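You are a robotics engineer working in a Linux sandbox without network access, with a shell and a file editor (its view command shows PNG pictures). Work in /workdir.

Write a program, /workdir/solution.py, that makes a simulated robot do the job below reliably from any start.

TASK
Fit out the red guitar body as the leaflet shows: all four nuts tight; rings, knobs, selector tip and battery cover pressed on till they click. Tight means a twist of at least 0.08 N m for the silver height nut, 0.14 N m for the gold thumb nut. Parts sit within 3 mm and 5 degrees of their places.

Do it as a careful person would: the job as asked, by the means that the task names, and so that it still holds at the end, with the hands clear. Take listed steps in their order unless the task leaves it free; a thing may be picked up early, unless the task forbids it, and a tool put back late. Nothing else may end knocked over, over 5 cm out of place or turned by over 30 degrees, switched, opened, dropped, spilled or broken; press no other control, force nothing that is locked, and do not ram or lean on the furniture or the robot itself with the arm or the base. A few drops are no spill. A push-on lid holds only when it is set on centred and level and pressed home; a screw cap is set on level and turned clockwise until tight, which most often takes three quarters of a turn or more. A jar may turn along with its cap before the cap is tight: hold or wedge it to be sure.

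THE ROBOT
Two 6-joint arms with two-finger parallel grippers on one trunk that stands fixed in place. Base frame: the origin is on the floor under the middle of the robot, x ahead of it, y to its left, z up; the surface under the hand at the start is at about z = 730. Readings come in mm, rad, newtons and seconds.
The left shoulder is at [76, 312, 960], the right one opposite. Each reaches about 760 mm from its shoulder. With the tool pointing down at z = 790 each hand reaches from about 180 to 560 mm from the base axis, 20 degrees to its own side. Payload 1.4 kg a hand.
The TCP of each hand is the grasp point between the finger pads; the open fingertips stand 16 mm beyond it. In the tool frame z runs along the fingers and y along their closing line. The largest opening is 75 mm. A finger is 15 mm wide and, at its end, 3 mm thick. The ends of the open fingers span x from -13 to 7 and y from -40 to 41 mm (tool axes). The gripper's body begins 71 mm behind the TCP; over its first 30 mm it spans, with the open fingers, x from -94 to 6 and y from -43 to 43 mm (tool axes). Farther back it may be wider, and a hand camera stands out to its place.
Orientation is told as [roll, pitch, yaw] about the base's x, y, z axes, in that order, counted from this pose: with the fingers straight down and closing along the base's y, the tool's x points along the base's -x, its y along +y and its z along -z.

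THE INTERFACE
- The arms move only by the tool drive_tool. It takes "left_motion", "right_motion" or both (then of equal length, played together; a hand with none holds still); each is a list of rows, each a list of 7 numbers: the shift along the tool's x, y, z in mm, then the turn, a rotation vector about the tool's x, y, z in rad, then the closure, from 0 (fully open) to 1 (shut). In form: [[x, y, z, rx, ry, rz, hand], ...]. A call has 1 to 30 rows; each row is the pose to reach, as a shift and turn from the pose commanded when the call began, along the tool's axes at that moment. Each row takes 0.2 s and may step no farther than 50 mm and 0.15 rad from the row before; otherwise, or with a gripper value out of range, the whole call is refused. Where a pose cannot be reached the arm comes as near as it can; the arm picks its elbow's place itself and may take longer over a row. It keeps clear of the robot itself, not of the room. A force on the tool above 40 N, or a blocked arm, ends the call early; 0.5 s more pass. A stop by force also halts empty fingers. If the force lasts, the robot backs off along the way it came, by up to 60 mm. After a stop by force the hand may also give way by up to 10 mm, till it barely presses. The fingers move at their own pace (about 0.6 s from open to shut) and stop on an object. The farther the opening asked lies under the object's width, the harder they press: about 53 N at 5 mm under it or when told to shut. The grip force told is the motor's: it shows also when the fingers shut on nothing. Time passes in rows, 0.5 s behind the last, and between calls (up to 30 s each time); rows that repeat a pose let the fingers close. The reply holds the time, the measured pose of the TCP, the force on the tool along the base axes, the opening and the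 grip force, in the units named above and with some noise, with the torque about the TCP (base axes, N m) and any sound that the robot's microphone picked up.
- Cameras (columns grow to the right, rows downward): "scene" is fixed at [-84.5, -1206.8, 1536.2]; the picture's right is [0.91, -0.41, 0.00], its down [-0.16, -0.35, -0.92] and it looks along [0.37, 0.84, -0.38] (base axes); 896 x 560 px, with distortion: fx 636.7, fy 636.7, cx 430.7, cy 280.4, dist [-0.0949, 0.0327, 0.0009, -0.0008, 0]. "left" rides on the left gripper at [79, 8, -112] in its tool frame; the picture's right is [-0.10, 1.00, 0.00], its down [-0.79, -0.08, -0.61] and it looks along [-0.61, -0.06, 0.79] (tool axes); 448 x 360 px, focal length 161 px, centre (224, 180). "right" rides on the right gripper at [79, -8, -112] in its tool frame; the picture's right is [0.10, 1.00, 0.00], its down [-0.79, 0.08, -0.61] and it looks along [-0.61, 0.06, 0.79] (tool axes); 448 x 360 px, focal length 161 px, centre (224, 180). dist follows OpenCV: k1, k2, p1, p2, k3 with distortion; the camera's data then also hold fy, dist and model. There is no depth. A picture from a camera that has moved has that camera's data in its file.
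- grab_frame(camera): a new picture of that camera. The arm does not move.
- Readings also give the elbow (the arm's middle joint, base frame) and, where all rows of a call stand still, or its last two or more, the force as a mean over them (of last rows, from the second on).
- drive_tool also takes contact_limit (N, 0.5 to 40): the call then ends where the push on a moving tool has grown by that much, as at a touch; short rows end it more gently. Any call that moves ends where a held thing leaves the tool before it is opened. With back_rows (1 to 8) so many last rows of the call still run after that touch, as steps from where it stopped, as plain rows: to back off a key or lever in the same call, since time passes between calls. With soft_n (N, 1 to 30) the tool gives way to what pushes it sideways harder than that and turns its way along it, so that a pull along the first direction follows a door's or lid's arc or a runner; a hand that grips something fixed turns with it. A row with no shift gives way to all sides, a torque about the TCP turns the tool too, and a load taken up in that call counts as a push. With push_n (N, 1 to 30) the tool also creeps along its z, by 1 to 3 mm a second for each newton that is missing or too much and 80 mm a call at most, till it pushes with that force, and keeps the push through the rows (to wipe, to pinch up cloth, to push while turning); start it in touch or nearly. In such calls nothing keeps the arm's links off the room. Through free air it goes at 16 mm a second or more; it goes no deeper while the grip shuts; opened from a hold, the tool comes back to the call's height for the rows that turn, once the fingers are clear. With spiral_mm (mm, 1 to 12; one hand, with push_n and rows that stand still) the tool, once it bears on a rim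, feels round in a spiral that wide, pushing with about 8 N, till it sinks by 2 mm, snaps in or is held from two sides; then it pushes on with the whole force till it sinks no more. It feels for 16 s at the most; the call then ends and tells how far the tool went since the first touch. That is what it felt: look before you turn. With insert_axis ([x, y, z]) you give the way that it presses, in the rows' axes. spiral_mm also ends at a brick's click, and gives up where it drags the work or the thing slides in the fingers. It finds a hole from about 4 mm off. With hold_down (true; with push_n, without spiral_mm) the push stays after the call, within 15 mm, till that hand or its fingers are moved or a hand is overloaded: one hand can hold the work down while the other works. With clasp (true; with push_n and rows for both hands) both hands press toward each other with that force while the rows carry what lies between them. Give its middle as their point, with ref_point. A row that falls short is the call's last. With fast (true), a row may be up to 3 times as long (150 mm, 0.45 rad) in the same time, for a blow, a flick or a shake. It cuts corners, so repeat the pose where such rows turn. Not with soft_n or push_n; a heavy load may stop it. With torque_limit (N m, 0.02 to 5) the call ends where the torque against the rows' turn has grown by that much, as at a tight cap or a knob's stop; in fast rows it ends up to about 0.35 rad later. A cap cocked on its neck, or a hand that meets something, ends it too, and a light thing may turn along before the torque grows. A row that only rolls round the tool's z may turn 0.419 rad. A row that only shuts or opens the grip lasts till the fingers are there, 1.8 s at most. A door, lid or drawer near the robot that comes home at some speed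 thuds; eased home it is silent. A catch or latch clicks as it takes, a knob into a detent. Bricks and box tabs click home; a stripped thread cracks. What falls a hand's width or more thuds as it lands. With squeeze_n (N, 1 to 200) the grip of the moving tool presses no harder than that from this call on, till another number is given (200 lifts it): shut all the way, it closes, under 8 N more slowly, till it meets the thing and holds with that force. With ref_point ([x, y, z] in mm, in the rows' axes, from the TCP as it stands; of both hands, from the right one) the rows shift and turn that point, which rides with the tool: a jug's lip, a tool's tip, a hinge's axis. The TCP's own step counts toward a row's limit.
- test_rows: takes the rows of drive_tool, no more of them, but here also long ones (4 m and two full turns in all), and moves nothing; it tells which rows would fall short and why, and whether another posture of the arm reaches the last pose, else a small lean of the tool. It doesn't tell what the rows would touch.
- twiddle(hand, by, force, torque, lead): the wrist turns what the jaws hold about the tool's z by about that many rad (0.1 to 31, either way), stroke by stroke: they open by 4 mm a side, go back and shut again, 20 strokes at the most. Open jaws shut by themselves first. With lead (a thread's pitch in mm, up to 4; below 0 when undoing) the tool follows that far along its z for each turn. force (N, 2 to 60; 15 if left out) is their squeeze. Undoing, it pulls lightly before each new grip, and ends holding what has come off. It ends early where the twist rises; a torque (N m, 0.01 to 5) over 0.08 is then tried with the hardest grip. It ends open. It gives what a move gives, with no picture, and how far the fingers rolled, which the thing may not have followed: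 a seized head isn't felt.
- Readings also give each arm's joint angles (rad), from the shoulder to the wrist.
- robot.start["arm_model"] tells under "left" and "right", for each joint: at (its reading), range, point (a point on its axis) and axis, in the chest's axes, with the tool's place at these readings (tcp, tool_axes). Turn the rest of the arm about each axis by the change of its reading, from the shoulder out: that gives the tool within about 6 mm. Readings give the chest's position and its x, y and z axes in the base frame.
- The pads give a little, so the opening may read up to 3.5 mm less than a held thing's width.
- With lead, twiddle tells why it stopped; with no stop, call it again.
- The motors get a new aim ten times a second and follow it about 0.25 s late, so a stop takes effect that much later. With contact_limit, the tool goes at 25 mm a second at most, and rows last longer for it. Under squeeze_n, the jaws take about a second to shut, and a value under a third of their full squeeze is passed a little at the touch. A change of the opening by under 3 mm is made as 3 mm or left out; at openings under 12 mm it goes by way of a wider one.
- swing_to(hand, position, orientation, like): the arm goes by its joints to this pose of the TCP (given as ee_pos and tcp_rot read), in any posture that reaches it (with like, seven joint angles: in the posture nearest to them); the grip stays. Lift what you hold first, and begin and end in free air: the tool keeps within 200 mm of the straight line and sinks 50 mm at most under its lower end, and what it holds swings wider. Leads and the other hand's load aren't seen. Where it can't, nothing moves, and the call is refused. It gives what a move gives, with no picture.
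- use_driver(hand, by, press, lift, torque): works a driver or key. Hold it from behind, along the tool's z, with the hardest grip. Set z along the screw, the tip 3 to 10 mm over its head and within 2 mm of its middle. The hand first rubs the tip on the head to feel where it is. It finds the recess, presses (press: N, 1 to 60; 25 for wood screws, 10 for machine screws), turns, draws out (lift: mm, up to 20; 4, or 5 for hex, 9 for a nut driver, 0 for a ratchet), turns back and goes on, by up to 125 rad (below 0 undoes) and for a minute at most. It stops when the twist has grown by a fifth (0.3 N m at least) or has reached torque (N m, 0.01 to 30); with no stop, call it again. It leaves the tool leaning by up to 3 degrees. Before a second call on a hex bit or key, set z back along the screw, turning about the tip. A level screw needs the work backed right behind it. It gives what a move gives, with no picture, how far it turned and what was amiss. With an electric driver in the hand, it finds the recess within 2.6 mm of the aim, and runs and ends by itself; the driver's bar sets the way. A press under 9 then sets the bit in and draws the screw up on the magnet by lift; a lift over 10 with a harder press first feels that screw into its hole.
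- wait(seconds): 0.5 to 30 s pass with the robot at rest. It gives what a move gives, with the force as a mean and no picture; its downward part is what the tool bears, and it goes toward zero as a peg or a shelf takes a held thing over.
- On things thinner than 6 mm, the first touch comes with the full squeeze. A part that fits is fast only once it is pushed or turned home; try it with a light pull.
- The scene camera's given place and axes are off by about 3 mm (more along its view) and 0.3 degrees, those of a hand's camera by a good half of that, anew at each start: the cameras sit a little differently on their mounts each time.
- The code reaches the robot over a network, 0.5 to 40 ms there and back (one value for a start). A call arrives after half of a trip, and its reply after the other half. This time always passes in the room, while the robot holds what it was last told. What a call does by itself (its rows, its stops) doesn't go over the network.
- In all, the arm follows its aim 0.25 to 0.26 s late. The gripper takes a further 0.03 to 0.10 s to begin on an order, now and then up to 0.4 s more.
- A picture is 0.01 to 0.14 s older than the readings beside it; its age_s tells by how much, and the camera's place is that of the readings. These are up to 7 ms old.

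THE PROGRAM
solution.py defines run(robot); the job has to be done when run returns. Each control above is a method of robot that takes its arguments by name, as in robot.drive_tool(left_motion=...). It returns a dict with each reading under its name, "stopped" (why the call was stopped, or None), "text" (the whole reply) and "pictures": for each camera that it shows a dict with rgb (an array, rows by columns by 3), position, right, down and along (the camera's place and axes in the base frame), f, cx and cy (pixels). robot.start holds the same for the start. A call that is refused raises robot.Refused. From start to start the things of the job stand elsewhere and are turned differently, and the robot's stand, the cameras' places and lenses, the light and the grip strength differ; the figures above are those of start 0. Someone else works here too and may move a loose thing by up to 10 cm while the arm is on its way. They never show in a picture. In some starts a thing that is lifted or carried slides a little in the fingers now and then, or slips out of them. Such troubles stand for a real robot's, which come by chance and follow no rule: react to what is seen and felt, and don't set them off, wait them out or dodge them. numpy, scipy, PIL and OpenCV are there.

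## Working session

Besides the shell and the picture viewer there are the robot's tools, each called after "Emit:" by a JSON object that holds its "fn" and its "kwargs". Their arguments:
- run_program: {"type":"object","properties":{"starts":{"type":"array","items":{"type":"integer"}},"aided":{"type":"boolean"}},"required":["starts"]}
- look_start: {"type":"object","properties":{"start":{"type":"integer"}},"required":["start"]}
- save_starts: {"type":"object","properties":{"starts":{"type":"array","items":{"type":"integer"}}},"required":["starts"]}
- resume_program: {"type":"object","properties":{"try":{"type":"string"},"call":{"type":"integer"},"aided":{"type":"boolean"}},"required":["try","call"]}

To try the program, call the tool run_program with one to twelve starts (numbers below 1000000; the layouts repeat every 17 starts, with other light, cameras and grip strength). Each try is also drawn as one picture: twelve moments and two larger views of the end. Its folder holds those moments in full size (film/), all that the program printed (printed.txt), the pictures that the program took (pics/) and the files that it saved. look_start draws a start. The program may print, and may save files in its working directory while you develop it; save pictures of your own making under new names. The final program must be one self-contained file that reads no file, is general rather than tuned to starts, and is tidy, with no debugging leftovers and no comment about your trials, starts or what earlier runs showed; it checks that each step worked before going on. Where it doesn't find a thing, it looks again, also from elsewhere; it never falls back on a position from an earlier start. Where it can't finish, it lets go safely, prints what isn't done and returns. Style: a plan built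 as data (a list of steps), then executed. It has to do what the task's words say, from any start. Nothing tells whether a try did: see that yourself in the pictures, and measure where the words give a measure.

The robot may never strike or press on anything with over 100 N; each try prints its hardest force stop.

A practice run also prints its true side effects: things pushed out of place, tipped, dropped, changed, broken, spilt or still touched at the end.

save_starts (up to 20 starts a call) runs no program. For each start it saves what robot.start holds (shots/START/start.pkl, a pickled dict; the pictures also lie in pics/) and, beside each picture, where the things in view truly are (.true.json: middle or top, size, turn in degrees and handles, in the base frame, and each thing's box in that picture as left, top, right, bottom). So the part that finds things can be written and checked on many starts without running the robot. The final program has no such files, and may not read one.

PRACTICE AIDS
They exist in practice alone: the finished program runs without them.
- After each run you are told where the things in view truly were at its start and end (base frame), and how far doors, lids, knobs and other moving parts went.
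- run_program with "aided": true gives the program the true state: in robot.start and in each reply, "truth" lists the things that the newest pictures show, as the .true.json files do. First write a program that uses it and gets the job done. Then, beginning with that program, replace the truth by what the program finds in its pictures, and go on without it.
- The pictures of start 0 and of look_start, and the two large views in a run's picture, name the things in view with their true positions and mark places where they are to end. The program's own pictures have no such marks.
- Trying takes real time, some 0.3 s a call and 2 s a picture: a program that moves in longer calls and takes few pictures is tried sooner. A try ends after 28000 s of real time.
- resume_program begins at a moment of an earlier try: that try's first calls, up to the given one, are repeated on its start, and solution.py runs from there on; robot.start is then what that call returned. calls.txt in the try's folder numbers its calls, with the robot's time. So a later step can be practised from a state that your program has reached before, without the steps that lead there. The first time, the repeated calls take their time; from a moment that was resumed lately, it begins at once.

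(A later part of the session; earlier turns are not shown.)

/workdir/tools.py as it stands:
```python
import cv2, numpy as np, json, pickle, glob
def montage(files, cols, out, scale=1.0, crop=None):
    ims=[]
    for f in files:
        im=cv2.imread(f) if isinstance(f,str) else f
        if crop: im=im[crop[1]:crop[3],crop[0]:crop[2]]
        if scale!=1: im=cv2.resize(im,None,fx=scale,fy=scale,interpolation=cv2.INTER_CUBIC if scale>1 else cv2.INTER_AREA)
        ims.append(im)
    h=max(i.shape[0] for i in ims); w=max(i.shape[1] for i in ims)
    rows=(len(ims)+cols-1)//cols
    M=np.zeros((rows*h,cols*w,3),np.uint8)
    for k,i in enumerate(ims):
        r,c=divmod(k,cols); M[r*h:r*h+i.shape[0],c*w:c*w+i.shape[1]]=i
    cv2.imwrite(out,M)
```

View /workdir/tmp/a.png

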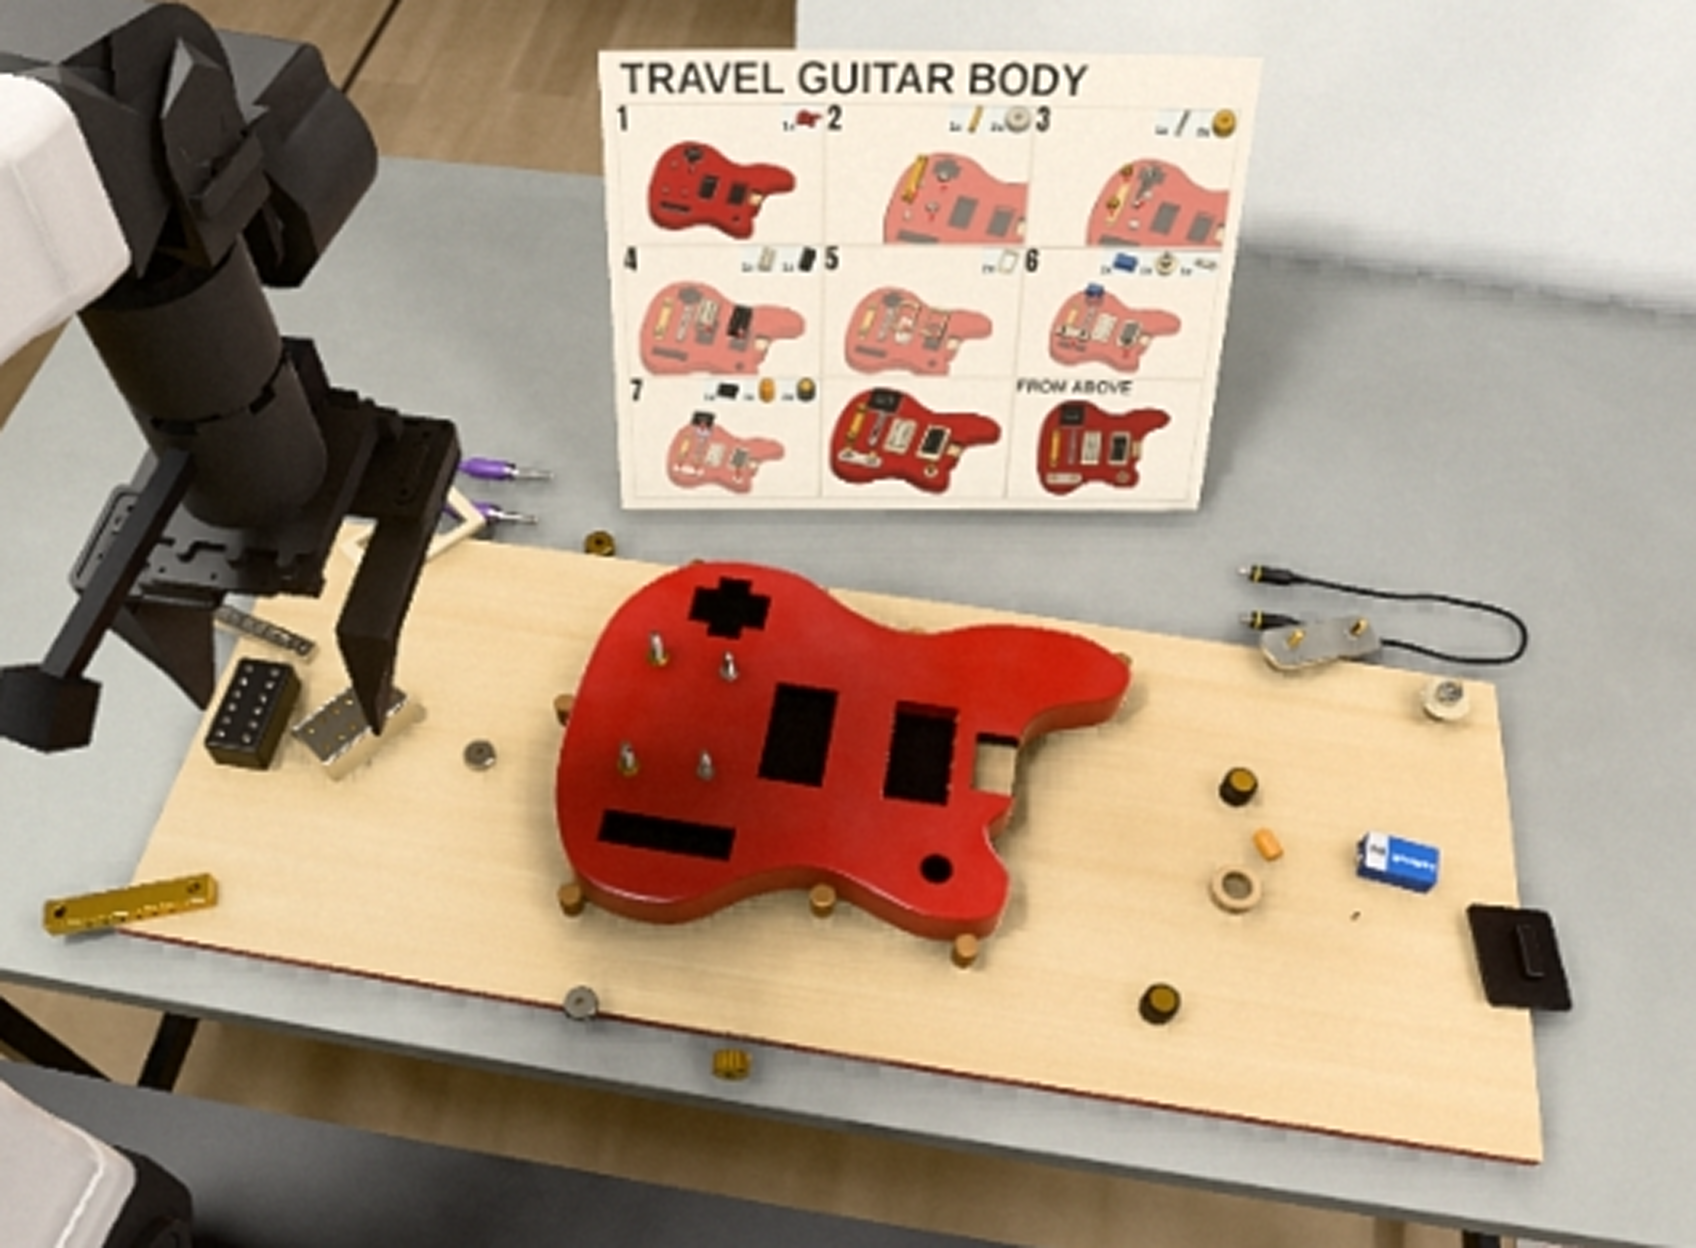

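View /workdir/tmp/b.png

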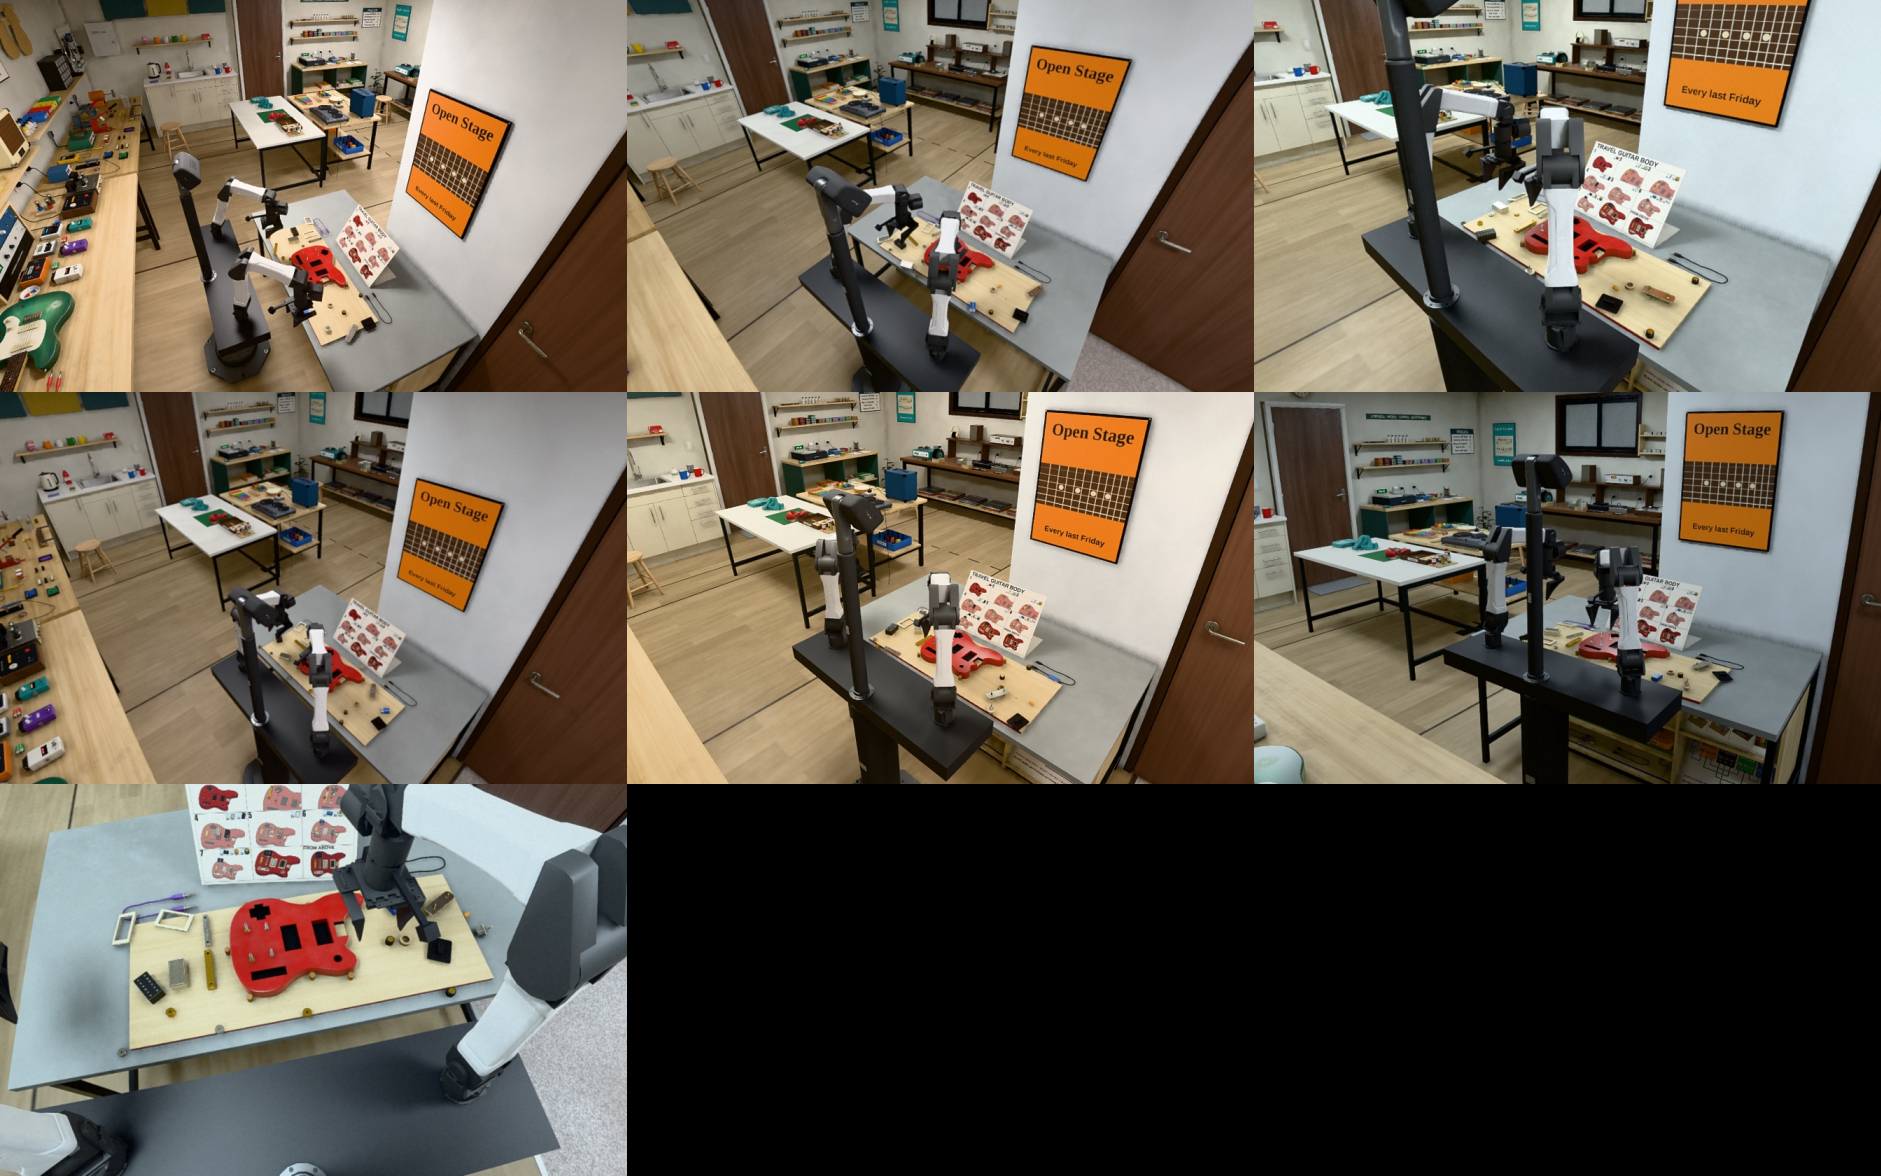

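```bash
cd /workdir; cat > truthlist.py <<'E'
import json,glob,sys
from collections import defaultdict
by=defaultdict(list)
keys=set()
for i in range(17):
    seen={}
    for c in ['scene','left','right']:
        for t in json.load(open(f'shots/{i}/pics/000_{c}.true.json'))['things']:
            seen[(t['name'],tuple(t.get('centre',t.get('top'))))]=t
            keys|=set(t)
    for (n,c),t in seen.items(): by[n].append((i,t))
print(keys)
for n,l in by.items():
    print(n, l[0][1]['size'])
    print('   ', ' | '.join('%d:(%d,%d,%d) y%d%s'%(i,*t['centre'],t['yaw'],(' T%d'%t['tilt']) if t['tilt'] else '') for i,t in l))
E
python3 truthlist.py
```

```text
{'tilt', 'centre', 'box', 'size', 'name', 'foot_top_z', 'yaw'}
black guitar pickup [38.0, 70.0, 26.0]
    0:(332,353,755) y-177 | 1:(387,88,755) y-69 | 2:(544,452,755) y59 | 3:(508,421,754) y25 T18 | 4:(531,351,755) y-18 | 5:(455,432,751) y158 T13 | 6:(483,253,755) y89 | 7:(554,408,755) y-173 | 8:(520,480,751) y122 T16 | 9:(436,425,755) y-90 | 10:(559,250,755) y-2 | 11:(458,269,755) y174 | 12:(288,274,755) y-114 | 13:(407,455,755) y-27 | 14:(396,324,755) y105 | 15:(413,433,749) y88 T24 | 16:(414,262,755) y-58
silver guitar pickup [38.0, 70.0, 26.0]
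    0:(409,438,743) y92 | 1:(536,245,755) y-90 | 2:(455,427,755) y-26 | 3:(495,287,755) y169 | 4:(536,245,755) y-90 | 5:(562,293,755) y-88 | 6:(364,387,749) y-80 T24 | 7:(462,446,749) y90 T90 | 8:(536,345,755) y-90 | 9:(439,356,755) y-123 | 10:(522,180,755) y87 | 11:(370,135,752) y17 T22 | 12:(455,396,755) y-4 | 13:(336,297,755) y-154 | 14:(490,232,755) y-47 | 15:(511,363,755) y-161 | 16:(436,195,755) y-90
silver guitar bridge [14.0, 92.0, 10.0]
    0:(599,220,747) y-90 | 1:(472,364,747) y-13 | 2:(677,251,747) y-69 | 3:(599,220,747) y-90 | 4:(724,11,735) y-3 | 5:(599,220,747) y-90 | 6:(471,330,747) y55 | 7:(411,151,747) y175 | 8:(649,270,747) y-90 | 9:(505,451,747) y-16 | 10:(658,129,747) y89 | 11:(676,155,747) y69 | 12:(565,223,747) y-102 | 13:(549,270,747) y-90 | 14:(287,203,747) y-173 | 15:(559,268,747) y-109 | 16:(549,120,747) y-90
gold tailpiece [18.0, 102.0, 13.0]
    0:(346,-18,748) y-7 | 1:(467,236,748) y-173 | 2:(536,272,748) y-90 | 3:(332,183,748) y-161 | 4:(536,172,748) y-90 | 5:(420,211,748) y71 | 6:(319,-93,745) y162 T21 | 7:(371,245,736) y0 | 8:(441,244,748) y-86 | 9:(295,455,748) y21 | 10:(389,155,748) y-25 | 11:(530,240,748) y167 | 12:(436,222,748) y-90 | 13:(477,319,748) y2 | 14:(445,148,748) y85 | 15:(486,222,748) y-90 | 16:(436,122,748) y-90
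silver control plate [92.0, 30.0, 33.0]
    0:(375,-382,758) y134 | 1:(650,-394,758) y47 | 2:(713,-279,755) y-177 T11 | 3:(680,-289,754) y-25 T39 | 4:(518,-421,758) y91 | 5:(639,-251,758) y17 | 6:(675,-368,754) y-167 T13 | 7:(483,-438,754) y42 T13 | 8:(687,-295,758) y-122 | 9:(615,-261,754) y120 T13 | 10:(543,-543,754) y-148 T12 | 11:(638,-480,758) y-21 | 12:(437,-341,758) y99 | 13:(548,-211,758) y33 | 14:(374,-318,758) y-28 | 15:(593,-334,758) y159 | 16:(506,-478,758) y-61
pickup selector [32.0, 32.0, 42.0]
    0:(353,-203,763) y-30 | 1:(724,-306,751) y132 | 2:(516,-334,763) y160 | 3:(554,-284,763) y1 | 4:(494,-277,763) y73 | 5:(627,-418,763) y-157 | 6:(467,-364,763) y36 | 7:(584,-324,763) y-161 | 8:(399,-171,763) y-154 | 9:(579,-341,763) y171 | 10:(444,-473,763) y-42 | 11:(400,-130,763) y88 | 12:(263,16,751) y-22 | 13:(282,-68,763) y88 | 14:(285,-347,763) y62 | 15:(382,-360,763) y2 | 16:(411,-570,746) y-59 T64
blue preamp battery [48.0, 26.0, 17.0]
    0:(486,-418,750) y-76 | 1:(564,-319,750) y-15 | 2:(371,-173,746) y-112 T26 | 3:(617,-225,750) y-49 | 4:(363,-38,738) y-81 | 5:(373,-375,750) y53 | 6:(544,-354,750) y104 | 7:(421,-239,750) y176 | 8:(394,-302,750) y-24 | 9:(455,-304,750) y83 | 10:(390,-342,750) y-14 | 11:(375,-276,748) y-150 T25 | 12:(288,-114,750) y21 | 13:(500,-332,750) y135 | 14:(620,-443,744) y-89 T50 | 15:(398,-233,750) y-2 | 16:(525,-355,750) y22
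cream pickup ring [52.0, 92.0, 8.0]
    0:(628,413,746) y149 | 0:(658,287,747) y76 T1 | 1:(716,362,743) y112 T7 | 1:(649,245,746) y-90 | 2:(644,447,746) y-153 | 2:(604,339,746) y-103 | 3:(668,384,745) y-115 T12 | 3:(599,295,746) y-90 | 4:(630,362,746) y49 | 4:(653,174,746) y-115 | 5:(605,425,743) y-82 T17 | 5:(678,293,747) y-61 T1 | 6:(671,342,743) y69 T10 | 6:(642,240,746) y-115 T1 | 7:(630,412,746) y-159 | 7:(701,289,747) y75 T1 | 8:(682,462,746) y-57 T14 | 8:(436,399,746) y-8 | 9:(604,371,747) y-128 T1 | 10:(700,330,742) y-11 T9 | 10:(649,195,746) y-90 | 11:(440,377,743) y54 T12 | 11:(674,231,746) y-80 | 12:(592,433,741) y89 T15 | 12:(573,286,746) y94 | 13:(584,449,746) y-72 | 13:(558,325,746) y-91 | 14:(496,319,746) y89 | 14:(608,315,746) y127 | 15:(656,381,744) y-179 T15 | 15:(422,336,746) y6 | 16:(605,330,742) y78 T15 | 16:(598,200,746) y-24
silver height nut [20.0, 20.0, 8.0]
    0:(518,433,734) y175 | 0:(387,263,746) y-177 | 1:(619,326,746) y2 | 1:(371,250,734) y-74 | 2:(359,433,734) y29 T180 | 2:(453,307,746) y-113 | 3:(383,403,746) y-70 | 3:(368,296,746) y31 | 4:(362,246,734) y109 | 4:(410,248,746) y-166 | 5:(395,269,746) y-89 | 5:(347,280,746) y-33 | 6:(409,147,746) y-85 | 6:(345,318,746) y-169 | 7:(677,202,746) y153 | 7:(420,304,746) y-147 | 8:(441,285,746) y-158 | 8:(374,443,740) y30 T51 | 9:(282,169,746) y-36 | 9:(435,273,746) y-15 | 10:(563,111,746) y-86 | 10:(436,322,740) y-11 T50 | 11:(537,153,746) y-133 | 11:(394,287,746) y-134 | 12:(401,388,746) y-109 | 12:(296,433,734) y-65 | 13:(295,385,746) y-59 | 13:(265,176,734) y-67 | 14:(290,331,746) y71 | 15:(354,248,746) y131 | 15:(394,254,746) y175 | 16:(280,334,734) y75 | 16:(286,115,746) y-169
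gold thumb nut [21.0, 21.0, 12.0]
    0:(522,346,748) y-32 | 0:(351,221,748) y82 | 1:(371,172,741) y-163 T42 | 1:(403,323,748) y-104 | 2:(368,176,740) y86 T90 | 2:(366,339,740) y-86 T90 | 3:(314,267,740) y-84 T90 | 3:(435,240,748) y96 | 4:(388,72,748) y-131 | 4:(403,330,748) y64 | 5:(311,209,736) y-11 | 5:(313,353,740) y-74 T90 | 6:(352,110,748) y-155 | 6:(344,274,748) y-50 | 7:(588,220,748) y-108 | 7:(366,337,740) y-81 T90 | 8:(369,331,736) y30 | 8:(362,214,736) y178 | 9:(263,77,740) y-82 T90 | 9:(623,240,736) y94 | 10:(383,274,748) y-19 | 10:(407,65,748) y-10 | 11:(363,-41,736) y-118 | 11:(361,58,736) y95 | 12:(330,367,748) y-114 | 12:(475,316,748) y-63 | 13:(292,18,748) y-121 | 13:(276,484,736) y-163 | 14:(270,290,740) y-93 T90 | 15:(353,330,748) y56 | 15:(352,401,748) y110 | 16:(346,218,748) y-21 | 16:(284,-79,748) y118
black control knob [21.0, 21.0, 17.0]
    0:(541,-206,750) y105 | 0:(637,-293,750) y-141 | 1:(396,-443,750) y161 | 1:(400,-129,750) y28 | 2:(402,113,750) y131 | 2:(547,-238,750) y-28 | 3:(499,-212,750) y-70 | 3:(339,-291,750) y-179 | 4:(737,-301,740) y-79 T89 | 4:(549,-260,750) y-167 | 5:(428,-230,750) y-136 | 5:(437,-330,750) y-24 | 6:(413,-271,750) y20 | 6:(622,-263,750) y67 | 7:(534,-345,750) y89 | 8:(469,-355,750) y3 | 9:(337,-161,750) y9 | 9:(492,-206,750) y88 | 10:(705,-367,750) y-32 | 10:(567,-423,750) y134 | 11:(404,-62,750) y-98 | 11:(406,-358,750) y82 | 12:(297,-396,750) y-10 | 12:(576,-395,750) y77 | 13:(283,-227,750) y-116 | 13:(340,-202,750) y-42 | 14:(606,-327,750) y9 | 14:(476,-273,750) y-167 | 15:(340,-97,750) y-42 | 15:(467,-299,750) y119 | 16:(425,-315,750) y-141 | 16:(269,-418,738) y18
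orange selector tip [12.0, 12.0, 19.0]
    0:(439,-293,748) y162 T89 | 1:(349,-351,736) y113 T86 | 2:(430,-206,748) y58 T89 | 3:(604,-388,748) y-28 T89 | 4:(421,-251,748) y177 T90 | 5:(482,-375,748) y75 T89 | 6:(467,-435,748) y89 T89 | 7:(406,-184,748) y63 T89 | 8:(568,-284,748) y152 T90 | 9:(455,-225,748) y124 T89 | 10:(402,-236,748) y68 T89 | 12:(382,-230,748) y-114 T90 | 14:(425,-444,748) y-117 T90 | 15:(432,-339,748) y100 T89 | 16:(469,-547,736) y-68 T90
black battery cover [66.0, 58.0, 18.0]
    7:(445,-327,751) y-179 | 8:(608,-194,751) y-159 | 9:(405,-380,748) y8 T10 | 11:(476,-476,751) y-82 | 13:(421,-356,751) y-100 | 14:(311,-451,751) y-9
travel guitar work board [850.0, 330.0, 32.0]
    14:(446,-60,746) y-90
```

```bash
cd /workdir
mkdir -p dev; cat > dev/base0.py <<'E'
import numpy as np, time, pickle, cv2
from scipy.spatial.transform import Rotation as Rot
R0=np.diag([-1.,1,-1])
def rpy(r,p,y): return Rot.from_euler('xyz',[r,p,y]).as_matrix()@R0
LOG=[]
class Arm:
    def __init__(s,robot,side):
        s.r=robot; s.side=side; s.take(robot.start); s.cp=s.p.copy(); s.cR=s.R.copy(); s.g=0.
    def take(s,rep):
        s.rep=rep; s.p=np.array(rep[s.side+'_ee_pos'],float); s.R=rpy(*rep[s.side+'_tcp_rot']); s.q=np.array(rep[s.side+'_joint angles'])
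    def go(s,p,R,g=None,step=40,hold=1,**kw):
        if g is not None: s.g=g
        d=s.cR.T@(np.array(p,float)-s.cp); w=Rot.from_matrix(s.cR.T@R).as_rotvec()
        n=int(max(1,np.ceil(np.linalg.norm(d)/step),np.ceil(np.linalg.norm(w)/0.14)))
        rows=[[*(d*k/n),*(w*k/n),s.g] for k in range(1,n+1)]
        rows+= [rows[-1]]*hold
        t=time.time()
        rep=s.r.drive_tool(**{s.side+'_motion':[[float(x) for x in r] for r in rows]},**kw)
        s.take(rep); s.cp=np.array(p,float); s.cR=R.copy()
        print(s.side,'go',np.round(p),'err',np.round(s.p-s.cp,1),'rot',np.round(np.degrees(Rot.from_matrix(s.R@s.cR.T).as_rotvec()),1),'F',rep[s.side+'_ft_force'],'stop',rep['stopped'],'dt %.2f'%(time.time()-t), 't',rep['t'])
        return rep
    def snap(s,name,cam=None):
        t=time.time()
        rep=s.r.grab_frame(camera=cam or s.side)
        pic=dict(rep['pictures'][cam or s.side])
        LOG.append(dict(name=name,side=s.side,pic=pic,p=s.p,R=s.R,q=s.q,truth=rep.get('truth'),width=s.rep[s.side+'_width']))
        return rep
def save(): pickle.dump(LOG,open('log.pkl','wb'))
E
cat dev/base0.py > solution.py; cat >> solution.py <<'E'
def run(robot):
    L=Arm(robot,'left'); R=Arm(robot,'right')
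    print([a for a in dir(robot) if not a.startswith('_')])
    rep=L.go([400,200,950],rpy(0,0,-0.3))
    print(rep['text']); print(type(rep),rep.keys(),type(rep['pictures']),list(rep['pictures'].keys()))
    t=time.time()
    rep=L.snap('a'); print(time.time()-t, rep['text'], rep.keys()); print(rep['truth'])
    L.go([470,120,880],rpy(0,0,-0.4)); L.snap('g1')
    L.go([470,120,830],rpy(0,0,-0.4)); L.snap('g2')
    L.go([480,20,830],rpy(0,0,-0.6)); L.snap('g3')
    L.go([560,60,880],rpy(0,-0.5,-0.3)); L.snap('l1')
    for y in [140,60,-20]:
        for z in [920,850]:
            L.go([670,y,z],rpy(0,-0.8,-0.2)); L.snap('l2')
    L.go([400,200,950],rpy(0,0,-0.3))
    print(robot.test_rows(left_motion=[[-300,0,100,0,0,0,0]]))
    save()
E
```

```text
(no output)
```

Emit:
{"fn": "run_program", "kwargs": {"starts": [9], "aided": true}}

```text
start 9: the program ran to its end; ended at 17 s after 24 calls; force stops 0; side effects: none; picture: runs/003_start9/film.png
truly, at the start (base frame, mm): black guitar pickup middle [436.0, 425.0, 755.0], turned -90.0 degrees; silver guitar pickup middle [439.0, 356.0, 755.0], turned -123.0 degrees; silver guitar bridge middle [505.0, 451.0, 747.0], turned -16.0 degrees; gold tailpiece middle [295.0, 455.0, 748.0], turned 21.0 degrees; silver control plate middle [615.0, -261.0, 754.0], turned 120.0 degrees; pickup selector middle [579.0, -341.0, 763.0], turned 171.0 degrees; blue preamp battery middle [455.0, -304.0, 750.0], turned 83.0 degrees; cream pickup ring middle [604.0, 371.0, 747.0], turned -128.0 degrees; silver height nut middle [282.0, 169.0, 746.0], turned -36.0 degrees; gold thumb nut middle [263.0, 77.0, 740.0], turned -82.0 degrees; silver height nut middle [435.0, 273.0, 746.0], turned -15.0 degrees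; gold thumb nut middle [623.0, 240.0, 736.0], turned 94.0 degrees; black control knob middle [337.0, -161.0, 750.0], turned 9.0 degrees; black control knob middle [492.0, -206.0, 750.0], turned 88.0 degrees; orange selector tip middle [455.0, -225.0, 748.0], turned 124.0 degrees; black battery cover middle [405.0, -380.0, 748.0], turned 8.0 degrees
truly, at the end (base frame, mm): black guitar pickup middle [436.0, 425.0, 755.0], turned -90.0 degrees; silver guitar pickup middle [439.0, 356.0, 755.0], turned -123.0 degrees; silver guitar bridge middle [505.0, 451.0, 747.0], turned -16.0 degrees; gold tailpiece middle [295.0, 455.0, 748.0], turned 21.0 degrees; silver control plate middle [615.0, -261.0, 754.0], turned 120.0 degrees; pickup selector middle [579.0, -341.0, 763.0], turned 171.0 degrees; blue preamp battery middle [455.0, -304.0, 750.0], turned 83.0 degrees; cream pickup ring middle [629.0, 476.0, 742.0], turned -103.0 degrees; cream pickup ring middle [604.0, 371.0, 747.0], turned -128.0 degrees; silver height nut middle [282.0, 169.0, 746.0], turned -36.0 degrees; gold thumb nut middle [263.0, 77.0, 740.0], turned -82.0 degrees; silver height nut middle [435.0, 273.0, 746.0], turned -15.0 degrees; gold thumb nut middle [623.0, 240.0, 736.0], turned 94.0 degrees; black control knob middle [337.0, -161.0, 750.0], turned 9.0 degrees; black control knob middle [492.0, -206.0, 750.0], turned 88.0 degrees; orange selector tip middle [455.0, -225.0, 748.0], turned 124.0 degrees
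end (1 is at the shoulder); short by 168.0 mm and 0.0 rad; no clear posture reaches the last pose from here)', 'truth': [{'name': 'black guitar pickup', 'centre': [436.0, 425.0, 755.0], 'size': [38.0, 70.0, 26.0], 'yaw': -90.0, 'tilt': 0, 'foot_top_z': [742.0, 768.0]}, {'name': 'silver guitar pickup', 'centre': [439.0, 356.0, 755.0], 'size': [38.0, 70.0, 26.0], 'yaw': -123.0, 'tilt': 0, 'foot_top_z': [742.0, 768.0]}, {'name': 'silver guitar bridge', 'centre': [505.0, 451.0, 747.0], 'size': [14.0, 92.0, 10.0], 'yaw': -16.0, 'tilt': 0, 'foot_top_z': [742.0, 752.0]}, {'name': 'gold tailpiece', 'centre': [295.0, 455.0, 748.0], 'size': [18.0, 102.0, 13.0], 'yaw': 21.0, 'tilt': 0, 'foot_top_z': [742.0, 755.0]}, {'name': 'silver control plate', 'centre': [615.0, -261.0, 754.0], 'size': [92.0, 30.0, 33.0], 'yaw': 120.0, 'tilt': 13, 'foot_top_z': [727.0, 780.0]}, {'name': 'pickup selector', 'centre': [579.0, -341.0, 763.0], 'size': [32.0, 32.0, 42.0], 'yaw': 171.0, 'tilt': 0, 'foot_top_z': [742.0, 784.0]}, {'name': 'blue preamp battery', 'centre': [455.0, -304.0, 750.0], 'size': [48.0, 26.0, 17.0], 'yaw': 83.0, 'tilt': 0, 'foot_top_z': [742.0, 759.0]}, {'name': 'cream pickup ring', 'centre': [604.0, 371.0, 747.0], 'size': [52.0, 92.0, 8.0], 'yaw': -128.0, 'tilt': 1, 'foot_top_z': [742.0, 751.0]}, {'name': 'silver height nut', 'centre': [282.0, 169.0, 746.0], 'size': [20.0, 20.0, 8.0], 'yaw': -36.0, 'tilt': 0, 'foot_top_z': [742.0, 750.0]}, {'name': 'gold thumb nut', 'centre': [263.0, 77.0, 740.0], 'size': [21.0, 21.0, 12.0], 'yaw': -82.0, 'tilt': 90, 'foot_top_z': [726.0, 753.0]}, {'name': 'silver height nut', 'centre': [435.0, 273.0, 746.0], 'size': [20.0, 20.0, 8.0], 'yaw': -15.0, 'tilt': 0, 'foot_top_z': [742.0, 750.0]}, {'name': 'gold thumb nut', 'centre': [623.0, 240.0, 736.0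], 'size': [21.0, 21.0, 12.0], 'yaw': 94.0, 'tilt': 0, 'foot_top_z': [730.0, 742.0]}, {'name': 'black control knob', 'centre': [337.0, -161.0, 750.0], 'size': [21.0, 21.0, 17.0], 'yaw': 9.0, 'tilt': 0, 'foot_top_z': [742.0, 759.0]}, {'name': 'black control knob', 'centre': [492.0, -206.0, 750.0], 'size': [21.0, 21.0, 17.0], 'yaw': 88.0, 'tilt': 0, 'foot_top_z': [742.0, 759.0]}, {'name': 'orange selector tip', 'centre': [455.0, -225.0, 748.0], 'size': [12.0, 12.0, 19.0], 'yaw': 124.0, 'tilt': 89, 'foot_top_z': [740.0, 757.0]}, {'name': 'black battery cover', 'centre': [405.0, -380.0, 748.0], 'size': [66.0, 58.0, 18.0], 'yaw': 8.0, 'tilt': 10, 'foot_top_z': [733.0, 762.0]}], 'pictures': {}}
```

```bash
cd /workdir; ls runs/003_start9 runs/003_start9/pics runs/003_start9/film; cut -c1-600 runs/003_start9/printed.txt; head -c 1500 runs/003_start9/calls.txt
```

```text
runs/003_start9:
calls.txt
film
film.png
log.pkl
pics
printed.txt
solution.py

runs/003_start9/film:
00_0s.png
01_0s.png
02_5s.png
03_5s.png
04_5s.png
05_11s.png
06_11s.png
07_17s.png
08_17s.png
09_17s.png
10_17s.png
11_17s.png

runs/003_start9/pics:
000_left.json
000_left.png
000_right.json
000_right.png
000_scene.json
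000_scene.png
002_left.json
002_left.png
004_left.json
004_left.png
006_left.json
006_left.png
009_left.json
009_left.png
011_left.json
011_left.png
013_left.json
013_left.png
015_left.json
015_left.png
018_left.json
018_left.png
020_left.json
020_left.png
022_left.json
022_left.png
024_left.json
024_left.png
['Refused', 'start']
left go [400 200 950] err [-3.6  1.9  0. ] rot [0.2 0.4 0.9] F [-5.9, 1.8, -1.2] stop None dt 0.40 t 1.6
t: 1.6
left_ee_pos: [396.4, 201.9, 950.0]
left_tcp_rot: [0.002, 0.007, -0.284]
left_ft_force: [-5.9, 1.8, -1.2]
left_wrist_torque: [0.05, 0.03, 0.03]
left_width: 75.0
left_finger_force: 0.1
left_joint angles: [0.284, 0.489, 0.0, 1.335, 1.325, 1.573, -0.002]
left_elbow: [197.9, 260.2, 1193.0]
right_ee_pos: [299.2, -405.0, 965.1]
right_tcp_rot: [-0.009, 0.01, -0.009]
right_ft_force: [0.8, 0.3, 0.5]
right_wrist_torque: [0.0, 0.02, -0.01]
right_width: 75.0
right_finger_force: 0.1
right_joint angles: [-0.351, 0.122, 0.0, 1.756, 1.271, 1.581, -0.342]
right_elbow: [109.1, -317.8, 1222.2]
left joints allow a turn about the tool's z of: [2.094, -2.094]
chest position: [-0.0, 0.0, 959.9]
chest axes: [[1.0, 0.0, 0.0], [0.0, 1.0, 0.0], [0.0, 0.0, 1.0]]
head pan, tilt: [0.173, 1.052]
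<class 'dict'> dict_keys(['stopped', 'text', 't', 'left_ee_pos', 'left_tcp_rot', 'left_ft_force', 'left_wrist_torque', 'left_width', 'left_finger_force', 'left_joint angles', 'left_elbow', 'right_ee_pos', 'right_tcp_rot', 'right_ft_force', 'right_wrist_torque', 'right_width', 'right_finger_force', 'right_joint angles', 'right_elbow', "left joints allow a turn about the tool's z of", 'chest position', 'chest axes', 'head pan, tilt', 'truth', 'pictures']) <class 'dict'> []
0.4152951240539551 taken dict_keys(['stopped', 'text', 'taken', 'truth', 'pictures'])
[{'name': 'black guitar pickup', 'centre': [436.0, 425.0, 755.0], 'size': [38.0, 70.0, 26.0], 'yaw': -90.0, 'tilt': 0, 'foot_top_z': [742.0, 768.0]}, {'name': 'silver guitar pickup', 'centre': [439.0, 356.0, 755.0], 'size': [38.0, 70.0, 26.0], 'yaw': -123.0, 'tilt': 0, 'foot_top_z': [742.0, 768.0]}, {'name': 'silver guitar bridge', 'centre': [505.0, 451.0, 747.0], 'size': [14.0, 92.0, 10.0], 'yaw': -16.0, 'tilt': 0, 'foot_top_z': [742.0, 752.0]}, {'name': 'gold tailpiece', 'centre': [295.0, 455.0, 748.0], 'size': [18.0, 102.0, 13.0], 'yaw': 21.0, 'tilt': 0, 'foot_top_z': [742.0, 755.0]}, {'nam
left go [470 120 880] err [0.9 0.8 3.6] rot [-0.4 -0.6 -0.3] F [-9.9, 4.9, -2.3] stop None dt 0.41 t 3.1
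left go [470 120 830] err [ 1.9  0.1 10. ] rot [-0.4 -0.6 -0.3] F [-0.6, 0.3, 1.1] stop None dt 0.30 t 4.2
left go [480  20 830] err [ 7.  25.9 11.7] rot [-2.7 -3.9  4. ] F [-3.1, 1.1, 1.2] stop None dt 0.28 t 5.2
left go [560  60 880] err [-11.5  41.3 -11.4] rot [0.5 1.8 3.2] F [8.5, -3.5, -0.5] stop None dt 0.49 t 6.9
left go [670 140 920] err [-19.   53.1   0.3] rot [0.3 0.9 4.9] F [-6.1, 1.2, -1.1] stop None dt 0.42 t 8.5
left go [670 140 850] err [-15.1  51.8   5.4] rot [0.1 0.3 4.8] F [-0.6, 1.0, 1.1] stop None dt 0.33 t 9.7
left go [670  60 920] err [-5.7 46.7 14.8] rot [-0.9 -1.9  3.2] F [-8.1, 3.1, -1.4] stop None dt 0.37 t 11.0
left go [670  60 850] err [-9.6 48.1  6.6] rot [0.1 0.3 3.4] F [-0.2, -0.4, 1.1] stop None dt 0.31 t 12.1
left go [670 -20 920] err [ 2.5 62.  12.4] rot [-2.3 -4.3  2.8] F [-3.1, 1.7, 1.9] stop None dt 0.32 t 13.3
left go [670 -20 850] err [-10.9  68.5 -18.9] rot [0.5 1.  3.3] F [-1.1, 0.6, 0.3] stop None dt 0.32 t 14.4
left go [400 200 950] err [-16.1  50.1 -23.3] rot [ 0.4 -0.6  4.5] F [4.6, -1.2, 1.5] stop None dt 0.66 t 17.1
{'stopped': None, 'text': 'left hand would fall short: row 1 (row 1: joint 4 at its end (1 is at the shoulder); short by 168.0 mm and 0.0 rad; no clear posture reaches the last pose from here)', 'left hand would fall short': 'row 1 (row 1: joint 4 at its end (1 is at the shoulder); short by 168.0 mm and 0.0 rad; no clear posture reaches the last pose from here)', 'truth': [{'name': 'black guitar pickup', 'centre': [436.0, 425.0, 755.0], 'size': [38.0, 70.0, 26.0], 'yaw': -90.0, 'tilt': 0, 'foot_top_z': [742.0, 768.0]}, {'name': 'silver guitar pickup', 'centre': [439.0, 356.0, 755.0], 'size': [
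1 1.6 s drive_tool
2 1.6 s grab_frame
3 3.1 s drive_tool
4 3.1 s grab_frame
5 4.2 s drive_tool
6 4.2 s grab_frame
7 5.2 s drive_tool
8 5.2 s grab_frame
9 6.9 s drive_tool
10 6.9 s grab_frame
11 8.5 s drive_tool
12 8.5 s grab_frame
13 9.7 s drive_tool
14 9.7 s grab_frame
15 11.0 s drive_tool
16 11.0 s grab_frame
17 12.1 s drive_tool
18 12.1 s grab_frame
19 13.3 s drive_tool
20 13.3 s grab_frame
21 14.4 s drive_tool
22 14.4 s grab_frame
23 17.1 s drive_tool
24 17.1 s test_rows
```

View /workdir/runs/003_start9/film.png

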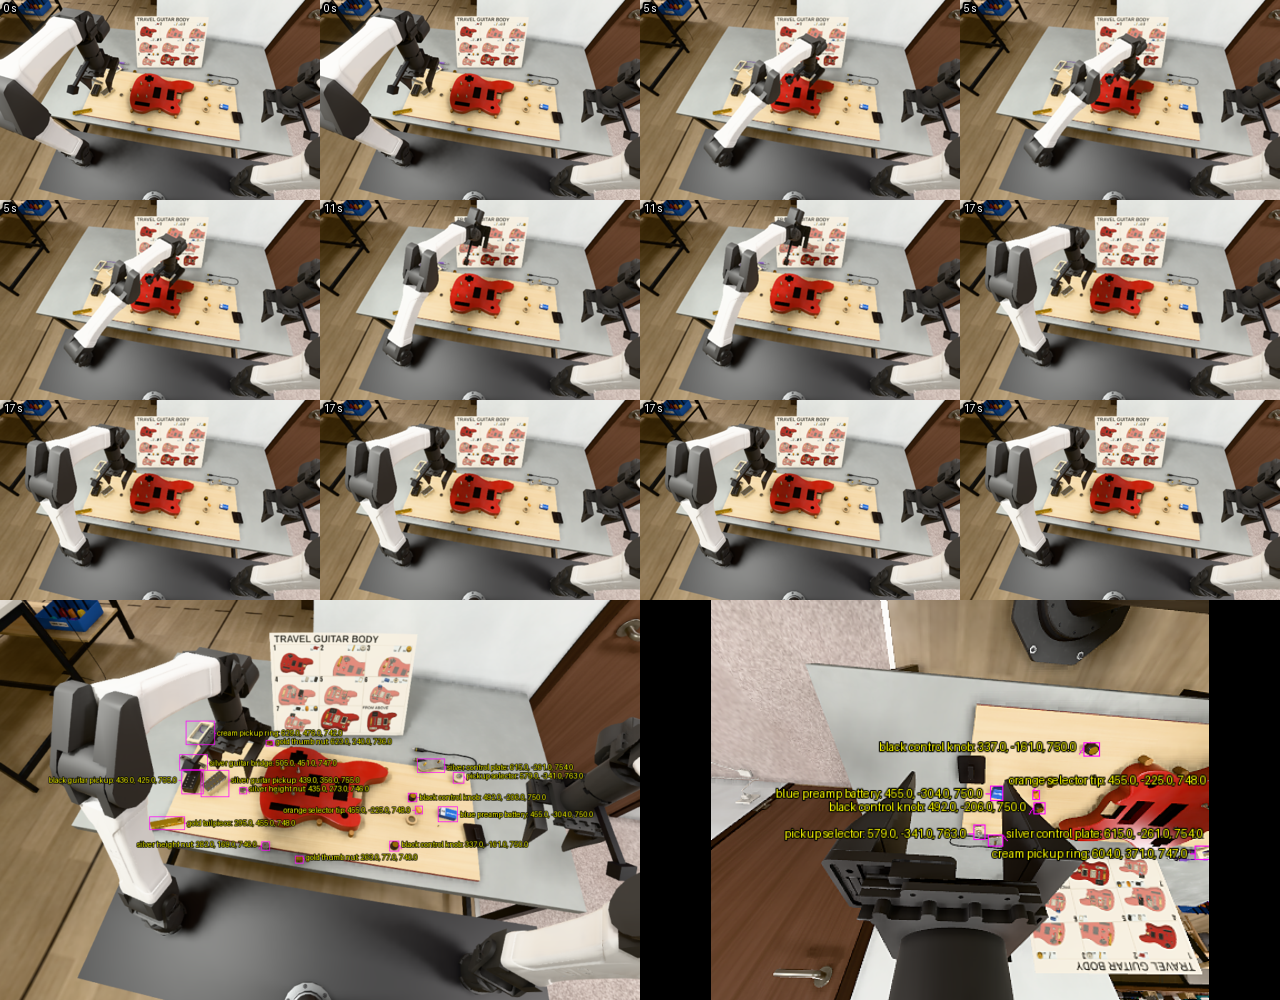

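```bash
cd /workdir; python3 -c "
from tools import *
fs=sorted(glob.glob('runs/003_start9/pics/*left.png'))[1:]
ims=[cv2.imread(f)[::-1,::-1] for f in fs]
montage(ims[:4],2,'tmp/a.png',2)
montage(ims[4:],3,'tmp/b.png',1.3)
"
```

```text
(no output)
```

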